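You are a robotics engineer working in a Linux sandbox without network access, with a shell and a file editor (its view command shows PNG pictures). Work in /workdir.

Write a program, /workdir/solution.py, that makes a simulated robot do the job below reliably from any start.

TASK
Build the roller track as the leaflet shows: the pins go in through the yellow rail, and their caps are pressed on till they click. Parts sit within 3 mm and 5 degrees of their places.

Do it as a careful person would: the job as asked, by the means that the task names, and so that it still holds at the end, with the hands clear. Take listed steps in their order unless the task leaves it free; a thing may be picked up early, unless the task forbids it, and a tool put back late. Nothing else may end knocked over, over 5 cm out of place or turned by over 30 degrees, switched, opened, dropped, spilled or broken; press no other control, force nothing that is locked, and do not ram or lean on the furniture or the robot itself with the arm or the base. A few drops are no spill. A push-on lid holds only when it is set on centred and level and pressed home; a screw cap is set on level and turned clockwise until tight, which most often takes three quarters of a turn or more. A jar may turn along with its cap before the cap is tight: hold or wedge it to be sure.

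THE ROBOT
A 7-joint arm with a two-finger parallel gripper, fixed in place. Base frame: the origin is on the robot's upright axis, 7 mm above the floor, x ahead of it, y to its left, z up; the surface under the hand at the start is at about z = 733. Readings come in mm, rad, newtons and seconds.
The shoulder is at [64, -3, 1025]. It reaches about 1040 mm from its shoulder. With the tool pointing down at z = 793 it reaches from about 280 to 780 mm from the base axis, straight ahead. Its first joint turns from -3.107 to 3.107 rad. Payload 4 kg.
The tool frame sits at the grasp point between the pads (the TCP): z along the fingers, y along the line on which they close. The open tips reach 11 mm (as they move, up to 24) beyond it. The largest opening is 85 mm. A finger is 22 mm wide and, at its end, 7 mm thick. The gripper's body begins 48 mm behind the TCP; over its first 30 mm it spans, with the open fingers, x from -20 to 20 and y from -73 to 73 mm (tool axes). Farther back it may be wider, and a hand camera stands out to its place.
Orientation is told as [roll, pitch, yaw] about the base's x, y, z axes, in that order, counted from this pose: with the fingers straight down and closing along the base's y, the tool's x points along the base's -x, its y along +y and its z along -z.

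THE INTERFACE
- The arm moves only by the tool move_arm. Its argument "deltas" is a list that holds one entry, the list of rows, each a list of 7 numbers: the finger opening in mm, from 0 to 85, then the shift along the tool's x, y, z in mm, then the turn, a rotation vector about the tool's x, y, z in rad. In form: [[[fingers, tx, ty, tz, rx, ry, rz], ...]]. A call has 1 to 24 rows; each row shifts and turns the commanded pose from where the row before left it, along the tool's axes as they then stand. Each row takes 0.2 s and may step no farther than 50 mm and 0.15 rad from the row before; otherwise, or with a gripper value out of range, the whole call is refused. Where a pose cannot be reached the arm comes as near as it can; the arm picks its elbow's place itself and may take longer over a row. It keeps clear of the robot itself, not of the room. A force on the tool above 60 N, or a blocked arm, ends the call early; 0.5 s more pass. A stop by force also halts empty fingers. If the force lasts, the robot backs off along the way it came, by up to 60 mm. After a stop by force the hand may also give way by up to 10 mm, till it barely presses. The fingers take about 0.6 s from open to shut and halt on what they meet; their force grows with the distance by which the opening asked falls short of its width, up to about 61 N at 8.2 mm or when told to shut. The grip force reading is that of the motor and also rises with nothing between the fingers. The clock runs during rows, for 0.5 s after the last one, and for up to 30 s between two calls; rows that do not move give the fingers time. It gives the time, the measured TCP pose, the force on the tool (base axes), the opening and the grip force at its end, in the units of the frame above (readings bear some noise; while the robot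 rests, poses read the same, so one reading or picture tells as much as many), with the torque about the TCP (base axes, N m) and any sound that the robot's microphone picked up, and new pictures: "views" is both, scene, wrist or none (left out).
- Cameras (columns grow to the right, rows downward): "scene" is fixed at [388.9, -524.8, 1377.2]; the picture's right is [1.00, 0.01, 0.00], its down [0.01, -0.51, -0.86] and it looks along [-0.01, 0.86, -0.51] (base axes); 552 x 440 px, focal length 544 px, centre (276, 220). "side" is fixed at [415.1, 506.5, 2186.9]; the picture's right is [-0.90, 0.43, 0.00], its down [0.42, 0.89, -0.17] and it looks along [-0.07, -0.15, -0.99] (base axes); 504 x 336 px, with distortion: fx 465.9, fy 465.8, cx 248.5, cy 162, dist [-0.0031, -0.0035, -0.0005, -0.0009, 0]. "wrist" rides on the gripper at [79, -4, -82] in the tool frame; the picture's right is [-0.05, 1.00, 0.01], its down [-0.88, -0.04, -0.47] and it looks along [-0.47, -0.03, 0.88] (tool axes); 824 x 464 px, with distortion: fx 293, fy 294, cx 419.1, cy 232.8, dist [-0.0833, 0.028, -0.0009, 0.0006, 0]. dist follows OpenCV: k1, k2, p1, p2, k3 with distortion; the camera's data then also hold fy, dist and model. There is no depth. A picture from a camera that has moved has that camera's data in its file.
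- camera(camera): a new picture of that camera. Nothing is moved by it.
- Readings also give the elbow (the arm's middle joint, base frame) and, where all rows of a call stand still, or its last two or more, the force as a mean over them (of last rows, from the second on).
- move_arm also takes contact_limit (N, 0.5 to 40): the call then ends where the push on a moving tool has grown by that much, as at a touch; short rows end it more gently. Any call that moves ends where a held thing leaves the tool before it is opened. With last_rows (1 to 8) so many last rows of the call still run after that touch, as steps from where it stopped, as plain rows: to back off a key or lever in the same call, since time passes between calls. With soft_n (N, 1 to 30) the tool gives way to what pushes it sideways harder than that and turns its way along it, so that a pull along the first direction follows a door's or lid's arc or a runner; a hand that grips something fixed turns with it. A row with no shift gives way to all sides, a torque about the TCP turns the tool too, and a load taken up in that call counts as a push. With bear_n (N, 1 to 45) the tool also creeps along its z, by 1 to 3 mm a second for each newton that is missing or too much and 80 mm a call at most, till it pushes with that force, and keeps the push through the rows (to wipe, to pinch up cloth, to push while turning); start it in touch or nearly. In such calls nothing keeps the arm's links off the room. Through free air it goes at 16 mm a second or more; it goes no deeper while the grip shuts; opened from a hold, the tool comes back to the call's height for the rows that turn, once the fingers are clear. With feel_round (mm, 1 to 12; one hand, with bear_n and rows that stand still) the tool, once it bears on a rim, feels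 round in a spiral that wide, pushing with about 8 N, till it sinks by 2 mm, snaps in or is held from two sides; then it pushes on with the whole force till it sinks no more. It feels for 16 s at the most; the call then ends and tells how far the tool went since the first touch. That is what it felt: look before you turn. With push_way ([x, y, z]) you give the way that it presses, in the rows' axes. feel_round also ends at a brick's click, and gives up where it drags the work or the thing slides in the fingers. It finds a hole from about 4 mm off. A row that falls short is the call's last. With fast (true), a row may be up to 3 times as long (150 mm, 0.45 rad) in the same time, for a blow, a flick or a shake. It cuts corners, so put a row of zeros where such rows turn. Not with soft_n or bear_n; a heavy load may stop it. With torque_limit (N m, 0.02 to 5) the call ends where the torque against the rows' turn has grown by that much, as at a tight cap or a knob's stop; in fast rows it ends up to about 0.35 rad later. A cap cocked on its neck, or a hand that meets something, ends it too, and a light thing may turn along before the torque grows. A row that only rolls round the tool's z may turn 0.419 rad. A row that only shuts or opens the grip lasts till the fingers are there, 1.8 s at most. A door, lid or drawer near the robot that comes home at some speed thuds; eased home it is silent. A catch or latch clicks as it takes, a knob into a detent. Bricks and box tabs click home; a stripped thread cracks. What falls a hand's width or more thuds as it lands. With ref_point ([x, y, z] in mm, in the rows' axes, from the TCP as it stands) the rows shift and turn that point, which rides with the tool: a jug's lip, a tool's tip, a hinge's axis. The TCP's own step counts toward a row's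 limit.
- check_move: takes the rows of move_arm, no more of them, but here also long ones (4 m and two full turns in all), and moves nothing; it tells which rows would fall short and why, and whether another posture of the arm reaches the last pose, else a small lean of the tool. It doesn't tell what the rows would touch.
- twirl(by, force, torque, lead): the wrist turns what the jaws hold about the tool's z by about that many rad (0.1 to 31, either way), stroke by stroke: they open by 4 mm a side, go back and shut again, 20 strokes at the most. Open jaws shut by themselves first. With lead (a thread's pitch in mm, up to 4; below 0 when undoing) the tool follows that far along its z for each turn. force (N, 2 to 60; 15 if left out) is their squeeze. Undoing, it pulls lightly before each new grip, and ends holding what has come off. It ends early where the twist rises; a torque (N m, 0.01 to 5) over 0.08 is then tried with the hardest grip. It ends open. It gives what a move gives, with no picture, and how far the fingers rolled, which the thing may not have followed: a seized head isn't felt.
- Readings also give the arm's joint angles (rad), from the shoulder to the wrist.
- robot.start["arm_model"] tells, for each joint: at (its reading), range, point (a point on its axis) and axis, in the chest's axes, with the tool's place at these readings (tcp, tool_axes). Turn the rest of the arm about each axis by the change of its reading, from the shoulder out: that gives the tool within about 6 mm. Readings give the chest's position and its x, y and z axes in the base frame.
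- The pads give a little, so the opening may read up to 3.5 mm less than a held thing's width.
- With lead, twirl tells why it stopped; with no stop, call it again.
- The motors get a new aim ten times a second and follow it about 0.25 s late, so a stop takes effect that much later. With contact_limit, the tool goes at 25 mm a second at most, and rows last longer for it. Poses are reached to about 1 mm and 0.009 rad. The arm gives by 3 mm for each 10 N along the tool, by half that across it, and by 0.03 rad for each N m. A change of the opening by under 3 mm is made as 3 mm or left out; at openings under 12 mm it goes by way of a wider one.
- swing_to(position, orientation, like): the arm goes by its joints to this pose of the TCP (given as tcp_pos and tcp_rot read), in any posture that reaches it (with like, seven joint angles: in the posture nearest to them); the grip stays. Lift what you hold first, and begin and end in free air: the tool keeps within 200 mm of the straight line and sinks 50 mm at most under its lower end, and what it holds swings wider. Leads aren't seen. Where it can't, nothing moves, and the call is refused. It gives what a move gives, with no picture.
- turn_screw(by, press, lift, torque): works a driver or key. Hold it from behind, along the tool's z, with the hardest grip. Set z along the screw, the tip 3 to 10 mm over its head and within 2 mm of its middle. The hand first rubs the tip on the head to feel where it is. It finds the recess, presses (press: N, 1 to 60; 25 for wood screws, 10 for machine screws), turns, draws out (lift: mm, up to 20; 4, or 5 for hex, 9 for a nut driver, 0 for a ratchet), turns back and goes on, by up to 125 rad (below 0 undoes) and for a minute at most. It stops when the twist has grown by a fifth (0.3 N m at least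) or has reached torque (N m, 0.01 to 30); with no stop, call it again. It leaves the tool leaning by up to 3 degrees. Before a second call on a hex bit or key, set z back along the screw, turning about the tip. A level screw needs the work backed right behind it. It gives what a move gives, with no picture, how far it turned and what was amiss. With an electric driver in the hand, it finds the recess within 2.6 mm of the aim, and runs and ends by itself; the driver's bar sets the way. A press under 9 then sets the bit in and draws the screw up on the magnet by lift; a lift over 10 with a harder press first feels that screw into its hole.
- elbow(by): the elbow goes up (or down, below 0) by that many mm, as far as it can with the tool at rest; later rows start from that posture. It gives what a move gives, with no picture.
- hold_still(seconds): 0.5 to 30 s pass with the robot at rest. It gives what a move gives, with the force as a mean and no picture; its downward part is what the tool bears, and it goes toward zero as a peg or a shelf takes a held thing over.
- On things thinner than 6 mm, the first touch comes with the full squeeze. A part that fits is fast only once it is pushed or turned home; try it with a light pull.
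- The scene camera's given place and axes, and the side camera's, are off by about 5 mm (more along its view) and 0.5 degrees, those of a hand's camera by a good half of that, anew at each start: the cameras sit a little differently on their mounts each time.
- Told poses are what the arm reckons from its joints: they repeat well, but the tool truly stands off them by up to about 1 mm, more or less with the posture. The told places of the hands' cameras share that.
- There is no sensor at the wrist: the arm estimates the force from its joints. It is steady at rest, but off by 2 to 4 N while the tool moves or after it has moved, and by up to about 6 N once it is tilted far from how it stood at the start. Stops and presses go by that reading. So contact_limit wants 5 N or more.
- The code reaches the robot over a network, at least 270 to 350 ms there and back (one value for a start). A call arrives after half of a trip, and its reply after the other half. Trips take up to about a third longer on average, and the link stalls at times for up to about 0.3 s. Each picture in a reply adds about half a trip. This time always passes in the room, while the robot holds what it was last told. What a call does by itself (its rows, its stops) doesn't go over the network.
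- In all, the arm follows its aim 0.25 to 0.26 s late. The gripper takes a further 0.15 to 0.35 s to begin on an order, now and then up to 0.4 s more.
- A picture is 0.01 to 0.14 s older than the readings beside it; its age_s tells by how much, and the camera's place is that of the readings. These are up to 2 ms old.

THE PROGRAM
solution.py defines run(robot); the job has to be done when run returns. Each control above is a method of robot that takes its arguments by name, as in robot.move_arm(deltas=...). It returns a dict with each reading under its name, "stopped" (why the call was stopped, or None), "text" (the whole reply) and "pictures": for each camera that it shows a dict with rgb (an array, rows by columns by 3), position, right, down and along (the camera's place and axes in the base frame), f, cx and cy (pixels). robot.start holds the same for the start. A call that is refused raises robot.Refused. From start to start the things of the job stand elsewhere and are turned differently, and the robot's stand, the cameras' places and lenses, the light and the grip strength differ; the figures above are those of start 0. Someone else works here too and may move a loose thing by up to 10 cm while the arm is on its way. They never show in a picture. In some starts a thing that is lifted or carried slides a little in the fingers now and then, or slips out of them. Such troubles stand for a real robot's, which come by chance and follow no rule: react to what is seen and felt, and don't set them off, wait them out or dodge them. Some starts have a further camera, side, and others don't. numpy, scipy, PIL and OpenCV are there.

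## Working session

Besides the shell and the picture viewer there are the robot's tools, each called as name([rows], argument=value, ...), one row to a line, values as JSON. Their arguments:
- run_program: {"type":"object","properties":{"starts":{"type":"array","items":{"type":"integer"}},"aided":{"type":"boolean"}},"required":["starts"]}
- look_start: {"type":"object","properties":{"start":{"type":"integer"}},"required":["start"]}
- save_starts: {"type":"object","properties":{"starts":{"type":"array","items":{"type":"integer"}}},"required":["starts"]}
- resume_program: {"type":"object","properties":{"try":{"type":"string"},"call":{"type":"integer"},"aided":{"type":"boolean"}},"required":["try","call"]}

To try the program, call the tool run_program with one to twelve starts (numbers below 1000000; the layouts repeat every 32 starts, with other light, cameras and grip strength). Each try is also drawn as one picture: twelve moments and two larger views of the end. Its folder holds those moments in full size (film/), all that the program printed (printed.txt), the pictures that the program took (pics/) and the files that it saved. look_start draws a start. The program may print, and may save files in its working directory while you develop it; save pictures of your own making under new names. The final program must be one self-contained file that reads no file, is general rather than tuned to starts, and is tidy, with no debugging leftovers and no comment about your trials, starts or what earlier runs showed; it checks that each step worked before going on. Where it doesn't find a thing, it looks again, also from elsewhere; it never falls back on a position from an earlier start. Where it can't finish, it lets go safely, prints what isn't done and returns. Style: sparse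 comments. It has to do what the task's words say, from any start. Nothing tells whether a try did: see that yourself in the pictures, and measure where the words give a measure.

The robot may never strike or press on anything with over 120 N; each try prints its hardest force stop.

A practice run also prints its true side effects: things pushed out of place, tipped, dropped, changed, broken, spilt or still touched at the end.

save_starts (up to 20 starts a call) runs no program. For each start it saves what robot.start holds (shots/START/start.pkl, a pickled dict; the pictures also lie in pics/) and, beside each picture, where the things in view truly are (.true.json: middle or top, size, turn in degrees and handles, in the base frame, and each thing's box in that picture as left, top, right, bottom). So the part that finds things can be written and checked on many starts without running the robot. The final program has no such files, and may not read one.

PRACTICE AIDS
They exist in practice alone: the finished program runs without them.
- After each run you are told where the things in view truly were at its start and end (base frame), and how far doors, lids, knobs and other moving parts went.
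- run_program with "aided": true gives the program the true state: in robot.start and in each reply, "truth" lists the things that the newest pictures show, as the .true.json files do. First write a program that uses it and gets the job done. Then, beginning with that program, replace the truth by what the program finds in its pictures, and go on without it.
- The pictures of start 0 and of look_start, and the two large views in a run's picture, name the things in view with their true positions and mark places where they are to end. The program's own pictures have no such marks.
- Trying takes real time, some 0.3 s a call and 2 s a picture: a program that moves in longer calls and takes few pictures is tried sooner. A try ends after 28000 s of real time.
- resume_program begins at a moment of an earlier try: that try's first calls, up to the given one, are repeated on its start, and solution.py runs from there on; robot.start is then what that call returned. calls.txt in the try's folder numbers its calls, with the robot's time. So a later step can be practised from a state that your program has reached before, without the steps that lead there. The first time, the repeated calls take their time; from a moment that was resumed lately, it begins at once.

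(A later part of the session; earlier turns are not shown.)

run_program(starts=[352,353,354,355,356,357,358,359,360,361,362])

```text
start 352: the program ran to its end; ended at 935 s after 469 calls; force stops 0; side effects: none; picture: runs/039_start352/film.png
truly, at the start (base frame, mm): roller middle [90.0, 543.0, 767.0], turned 27.0 degrees; axle pin middle [600.0, 119.0, 760.0], turned -74.0 degrees; roller middle [142.0, 570.0, 767.0], turned 29.0 degrees; axle pin middle [635.0, 152.0, 760.0], turned -80.0 degrees; roller middle [193.0, 597.0, 767.0], turned -152.0 degrees; axle pin middle [671.0, 185.0, 760.0], turned -58.0 degrees; roller middle [244.0, 624.0, 767.0], turned 27.0 degrees; axle pin middle [706.0, 218.0, 760.0], turned -67.0 degrees; axle cap middle [202.0, 342.0, 766.0], turned -172.0 degrees; axle cap middle [216.0, 388.0, 766.0], turned -64.0 degrees; axle cap middle [229.0, 434.0, 766.0], turned -109.0 degrees; axle cap middle [242.0, 480.0, 766.0], turned -108.0 degrees; pin board middle [648.0, 174.0, 745.0], turned -47.0 degrees; cap board middle [222.0, 411.0, 747.0], turned -16.0 degrees; leaflet middle [547.0, 533.0, 856.0], turned -44.0 degrees
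truly, at the end (base frame, mm): roller middle [427.0, 370.0, 775.0], turned 46.0 degrees; axle pin middle [429.0, 369.0, 776.0], turned 46.0 degrees; roller middle [391.0, 333.0, 775.0], turned 46.0 degrees; axle pin middle [393.0, 331.0, 776.0], turned 46.0 degrees; roller middle [356.0, 295.0, 775.0], turned 46.0 degrees; axle pin middle [358.0, 293.0, 776.0], turned 46.0 degrees; roller middle [319.0, 258.0, 775.0], turned 46.0 degrees; axle pin middle [321.0, 256.0, 776.0], turned 46.0 degrees; axle cap middle [391.0, 405.0, 776.0], turned 47.0 degrees; axle cap middle [355.0, 368.0, 776.0], turned 46.0 degrees; axle cap middle [319.0, 330.0, 776.0], turned 46.0 degrees; axle cap middle [283.0, 293.0, 776.0], turned -134.0 degrees; cap board middle [221.0, 410.0, 747.0], turned -16.0 degrees; leaflet middle [547.0, 533.0, 856.0], turned -44.0 degrees; roller board middle [167.0, 584.0, 746.0], turned -62.0 degrees; pin board middle [648.0, 174.0, 745.0], turned -47.0 degrees
Setback: the cap has left the finger tips
Setback: the hand has no room with the part held like this
Setback: the fingers met something beside the cap
Setback: the fingers met something beside the cap
The track is built: four rollers, four pins, and four caps that clicked.

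start 353: the program ran to its end; ended at 757 s after 400 calls; force stops 0; side effects: none; picture: runs/039_start353/film.png
truly, at the start (base frame, mm): roller middle [684.0, -14.0, 782.0], turned 58.0 degrees; axle pin middle [290.0, 399.0, 775.0], turned -65.0 degrees; roller middle [716.0, 36.0, 782.0], turned 147.0 degrees; axle pin middle [331.0, 428.0, 775.0], turned -46.0 degrees; roller middle [749.0, 86.0, 782.0], turned 147.0 degrees; axle pin middle [373.0, 457.0, 775.0], turned -65.0 degrees; roller middle [782.0, 136.0, 782.0], turned -124.0 degrees; axle pin middle [414.0, 485.0, 775.0], turned -46.0 degrees; axle cap middle [418.0, 283.0, 781.0], turned -84.0 degrees; axle cap middle [448.0, 317.0, 781.0], turned -134.0 degrees; axle cap middle [479.0, 351.0, 781.0], turned -138.0 degrees; axle cap middle [509.0, 385.0, 781.0], turned 158.0 degrees; roller board middle [733.0, 61.0, 761.0], turned -33.0 degrees; cap board middle [464.0, 334.0, 761.0], turned -42.0 degrees
truly, at the end (base frame, mm): roller middle [670.0, 274.0, 791.0], turned 41.0 degrees; axle pin middle [672.0, 272.0, 791.0], turned 41.0 degrees; roller middle [629.0, 238.0, 791.0], turned 41.0 degrees; axle pin middle [631.0, 236.0, 791.0], turned 41.0 degrees; roller middle [589.0, 203.0, 791.0], turned 41.0 degrees; axle pin middle [591.0, 200.0, 791.0], turned 41.0 degrees; roller middle [548.0, 167.0, 791.0], turned 41.0 degrees; axle pin middle [549.0, 165.0, 791.0], turned 41.0 degrees; axle cap middle [636.0, 313.0, 791.0], turned 41.0 degrees; axle cap middle [595.0, 277.0, 791.0], turned 41.0 degrees; axle cap middle [554.0, 242.0, 791.0], turned -140.0 degrees; axle cap middle [513.0, 206.0, 791.0], turned 43.0 degrees; cap board middle [463.0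, 333.0, 761.0], turned -42.0 degrees; roller board middle [732.0, 61.0, 761.0], turned -33.0 degrees; leaflet middle [815.0, 434.0, 874.0], turned -40.0 degrees; pin board middle [347.0, 448.0, 759.0], turned -55.0 degrees
The track is built: four rollers, four pins, and four caps that clicked.

start 354: the program ran to its end; ended at 847 s after 417 calls; force stops 0; side effects: none; picture: runs/039_start354/film.png
truly, at the start (base frame, mm): roller middle [411.0, -454.0, 779.0], turned 103.0 degrees; axle pin middle [691.0, 114.0, 772.0], turned -95.0 degrees; roller middle [424.0, -512.0, 779.0], turned 103.0 degrees; axle pin middle [733.0, 89.0, 772.0], turned -89.0 degrees; roller middle [437.0, -569.0, 779.0], turned 103.0 degrees; axle pin middle [775.0, 64.0, 772.0], turned -109.0 degrees; roller middle [450.0, -626.0, 779.0], turned -77.0 degrees; axle pin middle [818.0, 39.0, 772.0], turned -101.0 degrees; axle cap middle [683.0, -139.0, 780.0], turned -45.0 degrees; axle cap middle [717.0, -176.0, 780.0], turned -45.0 degrees; axle cap middle [751.0, -213.0, 780.0], turned 71.0 degrees; axle cap middle [785.0, -250.0, 780.0], turned -49.0 degrees; cap board middle [734.0, -194.0, 760.0], turned -138.0 degrees
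truly, at the end (base frame, mm): roller middle [629.0, -275.0, 788.0], turned -44.0 degrees; axle pin middle [627.0, -277.0, 788.0], turned -44.0 degrees; roller middle [591.0, -238.0, 788.0], turned -44.0 degrees; axle pin middle [589.0, -240.0, 788.0], turned -44.0 degrees; roller middle [553.0, -201.0, 788.0], turned -44.0 degrees; axle pin middle [551.0, -203.0, 788.0], turned -44.0 degrees; roller middle [514.0, -164.0, 788.0], turned -44.0 degrees; axle pin middle [513.0, -167.0, 788.0], turned -44.0 degrees; axle cap middle [664.0, -238.0, 788.0], turned -44.0 degrees; axle cap middle [626.0, -201.0, 788.0], turned -43.0 degrees; axle cap middle [588.0, -164.0, 788.0], turned -44.0 degrees; axle cap middle [550.0, -128.0, 788.0], turned -44.0 degrees; cap board middle [734.0, -194.0, 760.0], turned -138.0 degrees; pin board middle [758.0, 84.0, 757.0], turned -120.0 degrees; leaflet middle [902.0, -370.0, 877.0], turned -130.0 degrees; roller board middle [430.0, -539.0, 759.0], turned -167.0 degrees
The track is built: four rollers, four pins, and four caps that clicked.

start 355: the program ran to its end; ended at 762 s after 392 calls; force stops 0; side effects: none; picture: runs/039_start355/film.png
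truly, at the start (base frame, mm): roller middle [245.0, 381.0, 774.0], turned -152.0 degrees; axle pin middle [631.0, -55.0, 767.0], turned -1.0 degrees; roller middle [298.0, 409.0, 774.0], turned 28.0 degrees; axle pin middle [678.0, -35.0, 767.0], turned -2.0 degrees; roller middle [352.0, 437.0, 774.0], turned -153.0 degrees; axle pin middle [724.0, -14.0, 767.0], turned -131.0 degrees; roller middle [405.0, 464.0, 774.0], turned -152.0 degrees; axle pin middle [770.0, 6.0, 767.0], turned -131.0 degrees; axle cap middle [469.0, 247.0, 773.0], turned 37.0 degrees; axle cap middle [507.0, 273.0, 773.0], turned 37.0 degrees; axle cap middle [545.0, 299.0, 773.0], turned 32.0 degrees; axle cap middle [583.0, 325.0, 773.0], turned 36.0 degrees; cap board middle [526.0, 286.0, 753.0], turned -56.0 degrees; roller board middle [325.0, 423.0, 753.0], turned -63.0 degrees
truly, at the end (base frame, mm): roller middle [661.0, 243.0, 782.0], turned 39.0 degrees; axle pin middle [663.0, 240.0, 783.0], turned 39.0 degrees; roller middle [619.0, 208.0, 783.0], turned 39.0 degrees; axle pin middle [621.0, 206.0, 783.0], turned 39.0 degrees; roller middle [577.0, 174.0, 782.0], turned 39.0 degrees; axle pin middle [579.0, 172.0, 783.0], turned 39.0 degrees; roller middle [535.0, 139.0, 782.0], turned 39.0 degrees; axle pin middle [537.0, 137.0, 783.0], turned 39.0 degrees; axle cap middle [628.0, 283.0, 783.0], turned -141.0 degrees; axle cap middle [586.0, 249.0, 783.0], turned -142.0 degrees; axle cap middle [544.0, 215.0, 783.0], turned 39.0 degrees; axle cap middle [502.0, 180.0, 783.0], turned 39.0 degrees; cap board middle [526.0, 286.0, 753.0], turned -56.0 degrees; pin board middle [698.0, -17.0, 751.0], turned -66.0 degrees; leaflet middle [889.0, 328.0, 864.0], turned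 -29.0 degrees; roller board middle [324.0, 422.0, 753.0], turned -63.0 degrees
The track is built: four rollers, four pins, and four caps that clicked.

start 356: the program ran to its end; ended at 813 s after 411 calls; force stops 0; side effects: none; picture: runs/039_start356/film.png
truly, at the start (base frame, mm): roller middle [210.0, 417.0, 781.0], turned 50.0 degrees; axle pin middle [627.0, 161.0, 774.0], turned -62.0 degrees; roller middle [250.0, 460.0, 781.0], turned 50.0 degrees; axle pin middle [671.0, 184.0, 774.0], turned -62.0 degrees; roller middle [291.0, 503.0, 781.0], turned 50.0 degrees; axle pin middle [715.0, 207.0, 774.0], turned -62.0 degrees; roller middle [332.0, 545.0, 781.0], turned 50.0 degrees; axle pin middle [759.0, 230.0, 774.0], turned -62.0 degrees; axle cap middle [350.0, 336.0, 781.0], turned -113.0 degrees; axle cap middle [369.0, 378.0, 781.0], turned -113.0 degrees; axle cap middle [387.0, 419.0, 781.0], turned -113.0 degrees; axle cap middle [406.0, 461.0, 781.0], turned -113.0 degrees; roller board middle [271.0, 481.0, 761.0], turned -44.0 degrees; cap board middle [378.0, 398.0, 761.0], turned -24.0 degrees
truly, at the end (base frame, mm): roller middle [551.0, 352.0, 790.0], turned 47.0 degrees; axle pin middle [553.0, 350.0, 790.0], turned 47.0 degrees; roller middle [514.0, 313.0, 790.0], turned 47.0 degrees; axle pin middle [516.0, 311.0, 790.0], turned 47.0 degrees; roller middle [477.0, 274.0, 790.0], turned 47.0 degrees; axle pin middle [480.0, 272.0, 790.0], turned 47.0 degrees; roller middle [441.0, 235.0, 790.0], turned 47.0 degrees; axle pin middle [443.0, 233.0, 790.0], turned 47.0 degrees; axle cap middle [513.0, 387.0, 790.0], turned 47.0 degrees; axle cap middle [477.0, 348.0, 790.0], turned 47.0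 degrees; axle cap middle [440.0, 309.0, 790.0], turned 47.0 degrees; axle cap middle [403.0, 271.0, 790.0], turned -133.0 degrees; cap board middle [377.0, 397.0, 761.0], turned -24.0 degrees; pin board middle [690.0, 202.0, 759.0], turned -62.0 degrees; roller board middle [272.0, 482.0, 761.0], turned -44.0 degrees; leaflet middle [704.0, 564.0, 873.0], turned -42.0 degrees
Setback: the cap did not click
The track is built: four rollers, four pins, and four caps that clicked.

start 357: the program ran to its end; ended at 808 s after 404 calls; force stops 0; side effects: none; picture: runs/039_start357/film.png
truly, at the start (base frame, mm): roller middle [716.0, -77.0, 768.0], turned 71.0 degrees; axle pin middle [255.0, 429.0, 761.0], turned -38.0 degrees; roller middle [736.0, -19.0, 768.0], turned -109.0 degrees; axle pin middle [297.0, 462.0, 761.0], turned -126.0 degrees; roller middle [756.0, 39.0, 768.0], turned 71.0 degrees; axle pin middle [318.0, 510.0, 761.0], turned -38.0 degrees; roller middle [776.0, 97.0, 768.0], turned -109.0 degrees; axle pin middle [350.0, 551.0, 761.0], turned -38.0 degrees; axle cap middle [342.0, 334.0, 768.0], turned 60.0 degrees; axle cap middle [368.0, 377.0, 768.0], turned 60.0 degrees; axle cap middle [394.0, 419.0, 768.0], turned 61.0 degrees; axle cap middle [420.0, 462.0, 768.0], turned 61.0 degrees; roller board middle [746.0, 10.0, 746.0], turned -19.0 degrees
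truly, at the end (base frame, mm): roller middle [601.0, 291.0, 777.0], turned 43.0 degrees; axle pin middle [603.0, 288.0, 777.0], turned 43.0 degrees; roller middle [561.0, 253.0, 777.0], turned 43.0 degrees; axle pin middle [563.0, 251.0, 777.0], turned 43.0 degrees; roller middle [521.0, 215.0, 777.0], turned 43.0 degrees; axle pin middle [523.0, 212.0, 777.0], turned 43.0 degrees; roller middle [480.0, 177.0, 777.0], turned 43.0 degrees; axle pin middle [482.0, 175.0, 777.0], turned 43.0 degrees; axle cap middle [565.0, 329.0, 777.0], turned -137.0 degrees; axle cap middle [524.0, 292.0, 777.0], turned -138.0 degrees; axle cap middle [484.0, 253.0, 777.0], turned 43.0 degrees; axle cap middle [444.0, 216.0, 777.0], turned 46.0 degrees; cap board middle [382.0, 399.0, 747.0], turned -31.0 degrees; leaflet middle [720.0, 437.0, 856.0], turned -49.0 degrees; roller board middle [746.0, 9.0, 746.0], turned -19.0 degrees; pin board middle [297.0, 495.0, 744.0], turned -37.0 degrees
The track is built: four rollers, four pins, and four caps that clicked.

start 358: the program ran to its end; ended at 765 s after 402 calls; force stops 0; side effects: none; picture: runs/039_start358/film.png
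truly, at the start (base frame, mm): roller middle [188.0, 351.0, 770.0], turned 94.0 degrees; axle pin middle [615.0, -162.0, 763.0], turned -75.0 degrees; roller middle [242.0, 376.0, 770.0], turned 26.0 degrees; axle pin middle [660.0, -141.0, 763.0], turned -56.0 degrees; roller middle [296.0, 402.0, 770.0], turned -161.0 degrees; axle pin middle [705.0, -121.0, 763.0], turned -75.0 degrees; roller middle [349.0, 427.0, 770.0], turned -155.0 degrees; axle pin middle [751.0, -100.0, 763.0], turned -56.0 degrees; axle cap middle [346.0, 228.0, 767.0], turned -129.0 degrees; axle cap middle [376.0, 267.0, 767.0], turned -127.0 degrees; axle cap middle [406.0, 306.0, 767.0], turned -129.0 degrees; axle cap middle [436.0, 344.0, 767.0], turned -129.0 degrees; cap board middle [391.0, 286.0, 749.0], turned -38.0 degrees; roller board middle [269.0, 389.0, 749.0], turned -65.0 degrees; leaflet middle [736.0, 358.0, 877.0], turned -47.0 degrees
truly, at the end (base frame, mm): roller middle [598.0, 206.0, 779.0], turned 39.0 degrees; axle pin middle [600.0, 203.0, 779.0], turned 39.0 degrees; roller middle [556.0, 172.0, 778.0], turned 39.0 degrees; axle pin middle [558.0, 169.0, 779.0], turned 39.0 degrees; roller middle [514.0, 138.0, 778.0], turned 39.0 degrees; axle pin middle [516.0, 136.0, 779.0], turned 39.0 degrees; roller middle [473.0, 104.0, 778.0], turned 39.0 degrees; axle pin middle [475.0, 101.0, 779.0], turned 39.0 degrees; axle cap middle [565.0, 245.0, 779.0], turned -152.0 degrees; axle cap middle [524.0, 212.0, 779.0], turned 39.0 degrees; axle cap middle [481.0, 178.0, 779.0], turned -141.0 degrees; axle cap middle [440.0, 144.0, 779.0], turned 39.0 degrees; cap board middle [390.0, 286.0, 749.0], turned -38.0 degrees; leaflet middle [736.0, 358.0, 877.0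], turned -47.0 degrees; roller board middle [269.0, 389.0, 749.0], turned -65.0 degrees; pin board middle [679.0, -124.0, 747.0], turned -66.0 degrees
The track is built: four rollers, four pins, and four caps that clicked.

start 359: the program ran to its end; ended at 743 s after 402 calls; force stops 0; side effects: none; picture: runs/039_start359/film.png
truly, at the start (base frame, mm): roller middle [254.0, 576.0, 779.0], turned 36.0 degrees; axle pin middle [620.0, 99.0, 772.0], turned -126.0 degrees; roller middle [300.0, 611.0, 779.0], turned 27.0 degrees; axle pin middle [657.0, 131.0, 772.0], turned -126.0 degrees; roller middle [347.0, 647.0, 779.0], turned 36.0 degrees; axle pin middle [693.0, 163.0, 772.0], turned -126.0 degrees; roller middle [393.0, 682.0, 779.0], turned 36.0 degrees; axle pin middle [730.0, 196.0, 772.0], turned -126.0 degrees; axle cap middle [356.0, 392.0, 779.0], turned 14.0 degrees; axle cap middle [399.0, 416.0, 779.0], turned 82.0 degrees; axle cap middle [443.0, 440.0, 779.0], turned 82.0 degrees; axle cap middle [487.0, 464.0, 779.0], turned 82.0 degrees; cap board middle [421.0, 428.0, 759.0], turned -61.0 degrees; roller board middle [324.0, 629.0, 758.0], turned -53.0 degrees
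truly, at the end (base frame, mm): roller middle [598.0, 411.0, 787.0], turned 52.0 degrees; axle pin middle [600.0, 409.0, 788.0], turned 52.0 degrees; roller middle [565.0, 369.0, 787.0], turned 51.0 degrees; axle pin middle [567.0, 367.0, 788.0], turned 51.0 degrees; roller middle [533.0, 327.0, 787.0], turned 51.0 degrees; axle pin middle [535.0, 326.0, 788.0], turned 51.0 degrees; roller middle [500.0, 286.0, 787.0], turned 51.0 degrees; axle pin middle [502.0, 284.0, 788.0], turned 51.0 degrees; axle cap middle [558.0, 442.0, 788.0], turned 52.0 degrees; axle cap middle [526.0, 401.0, 788.0], turned -129.0 degrees; axle cap middle [493.0, 359.0, 788.0], turned -129.0 degrees; axle cap middle [461.0, 318.0, 788.0], turned -130.0 degrees; cap board middle [420.0, 427.0, 759.0], turned -61.0 degrees; pin board middle [670.0, 153.0, 756.0], turned -49.0 degrees; leaflet middle [839.0, 495.0, 871.0], turned -33.0 degrees; roller board middle [324.0, 629.0, 758.0], turned -53.0 degrees
The track is built: four rollers, four pins, and four caps that clicked.

start 360: the program ran to its end; ended at 766 s after 388 calls; force stops 0; side effects: none; picture: runs/039_start360/film.png
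truly, at the start (base frame, mm): roller middle [288.0, 452.0, 767.0], turned 62.0 degrees; axle pin middle [763.0, 26.0, 760.0], turned -76.0 degrees; roller middle [318.0, 506.0, 767.0], turned -118.0 degrees; axle pin middle [774.0, 76.0, 760.0], turned -12.0 degrees; roller middle [347.0, 560.0, 767.0], turned 67.0 degrees; axle pin middle [785.0, 127.0, 760.0], turned -12.0 degrees; roller middle [376.0, 615.0, 767.0], turned -118.0 degrees; axle pin middle [796.0, 178.0, 760.0], turned -14.0 degrees; axle cap middle [404.0, 334.0, 764.0], turned -56.0 degrees; axle cap middle [425.0, 381.0, 764.0], turned -22.0 degrees; axle cap middle [445.0, 428.0, 764.0], turned -115.0 degrees; axle cap middle [466.0, 476.0, 764.0], turned -115.0 degrees; roller board middle [332.0, 533.0, 746.0], turned -28.0 degrees; cap board middle [435.0, 405.0, 745.0], turned -23.0 degrees
truly, at the end (base frame, mm): roller middle [637.0, 366.0, 776.0], turned 48.0 degrees; axle pin middle [639.0, 364.0, 777.0], turned 48.0 degrees; roller middle [599.0, 325.0, 776.0], turned 48.0 degrees; axle pin middle [602.0, 323.0, 777.0], turned 48.0 degrees; roller middle [562.0, 283.0, 776.0], turned 48.0 degrees; axle pin middle [564.0, 281.0, 777.0], turned 48.0 degrees; roller middle [524.0, 242.0, 776.0], turned 48.0 degrees; axle pin middle [526.0, 240.0, 777.0], turned 48.0 degrees; axle cap middle [597.0, 402.0, 777.0], turned -132.0 degrees; axle cap middle [559.0, 361.0, 777.0], turned -133.0 degrees; axle cap middle [522.0, 320.0, 777.0], turned 48.0 degrees; axle cap middle [484.0, 278.0, 777.0], turned -133.0 degrees; cap board middle [435.0, 404.0, 745.0], turned -23.0 degrees; pin board middle [772.0, 104.0, 744.0], turned -12.0 degrees; leaflet middle [788.0, 531.0, 855.0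], turned -29.0 degrees; roller board middle [332.0, 534.0, 746.0], turned -28.0 degrees
The track is built: four rollers, four pins, and four caps that clicked.

start 361: the program ran to its end; ended at 777 s after 393 calls; force stops 0; side effects: none; picture: runs/039_start361/film.png
truly, at the start (base frame, mm): roller middle [729.0, 63.0, 775.0], turned -146.0 degrees; axle pin middle [389.0, 453.0, 768.0], turned -54.0 degrees; roller middle [778.0, 97.0, 775.0], turned 40.0 degrees; axle pin middle [432.0, 478.0, 768.0], turned -64.0 degrees; roller middle [827.0, 130.0, 775.0], turned -146.0 degrees; axle pin middle [474.0, 504.0, 768.0], turned -54.0 degrees; roller middle [877.0, 163.0, 775.0], turned 36.0 degrees; axle pin middle [517.0, 529.0, 768.0], turned -64.0 degrees; axle cap middle [489.0, 320.0, 772.0], turned -26.0 degrees; axle cap middle [529.0, 353.0, 772.0], turned -16.0 degrees; axle cap middle [569.0, 386.0, 772.0], turned -86.0 degrees; axle cap middle [609.0, 419.0, 772.0], turned -76.0 degrees; cap board middle [549.0, 370.0, 753.0], turned -51.0 degrees; pin board middle [449.0, 498.0, 752.0], turned -59.0 degrees
truly, at the end (base frame, mm): roller middle [676.0, 280.0, 783.0], turned 41.0 degrees; axle pin middle [678.0, 278.0, 784.0], turned 40.0 degrees; roller middle [636.0, 245.0, 783.0], turned 41.0 degrees; axle pin middle [638.0, 243.0, 784.0], turned 40.0 degrees; roller middle [595.0, 211.0, 783.0], turned 40.0 degrees; axle pin middle [597.0, 208.0, 784.0], turned 40.0 degrees; roller middle [554.0, 176.0, 783.0], turned 40.0 degrees; axle pin middle [556.0, 174.0, 784.0], turned 40.0 degrees; axle cap middle [643.0, 319.0, 784.0], turned -140.0 degrees; axle cap middle [602.0, 284.0, 784.0], turned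 41.0 degrees; axle cap middle [561.0, 250.0, 784.0], turned 41.0 degrees; axle cap middle [520.0, 215.0, 784.0], turned -140.0 degrees; cap board middle [549.0, 369.0, 753.0], turned -51.0 degrees; roller board middle [802.0, 113.0, 754.0], turned -56.0 degrees; pin board middle [448.0, 497.0, 752.0], turned -59.0 degrees; leaflet middle [916.0, 437.0, 876.0], turned -51.0 degrees
The track is built: four rollers, four pins, and four caps that clicked.

start 362: the program ran to its end; ended at 851 s after 403 calls; force stops 0; side effects: none; picture: runs/039_start362/film.png
truly, at the start (base frame, mm): roller middle [691.0, 57.0, 779.0], turned -143.0 degrees; axle pin middle [238.0, 492.0, 773.0], turned 96.0 degrees; roller middle [643.0, 25.0, 779.0], turned 33.0 degrees; axle pin middle [193.0, 476.0, 773.0], turned 109.0 degrees; roller middle [595.0, -7.0, 779.0], turned -145.0 degrees; axle pin middle [147.0, 461.0, 773.0], turned 109.0 degrees; roller middle [547.0, -38.0, 779.0], turned 33.0 degrees; axle pin middle [98.0, 460.0, 773.0], turned -159.0 degrees; axle cap middle [298.0, 387.0, 777.0], turned -122.0 degrees; axle cap middle [322.0, 427.0, 777.0], turned -122.0 degrees; axle cap middle [347.0, 466.0, 777.0], turned -122.0 degrees; axle cap middle [372.0, 506.0, 777.0], turned -122.0 degrees; roller board middle [619.0, 9.0, 759.0], turned 124.0 degrees
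truly, at the end (base frame, mm): roller middle [384.0, 187.0, 787.0], turned 41.0 degrees; axle pin middle [386.0, 185.0, 788.0], turned 41.0 degrees; roller middle [424.0, 222.0, 787.0], turned 41.0 degrees; axle pin middle [426.0, 219.0, 788.0], turned 41.0 degrees; roller middle [463.0, 256.0, 787.0], turned 41.0 degrees; axle pin middle [465.0, 254.0, 788.0], turned 41.0 degrees; roller middle [502.0, 289.0, 787.0], turned 41.0 degrees; axle pin middle [504.0, 287.0, 788.0], turned 41.0 degrees; axle cap middle [470.0, 327.0, 788.0], turned 41.0 degrees; axle cap middle [430.0, 294.0, 788.0], turned 42.0 degrees; axle cap middle [391.0, 259.0, 788.0], turned 41.0 degrees; axle cap middle [352.0, 225.0, 788.0], turned -139.0 degrees; cap board middle [333.0, 444.0, 759.0], turned -32.0 degrees; roller board middle [617.0, 8.0, 759.0], turned 123.0 degrees; pin board middle [173.0, 461.0, 757.0], turned 109.0 degrees; leaflet middle [785.0, 368.0, 881.0], turned -46.0 degrees
The track is built: four rollers, four pins, and four caps that clicked.
```

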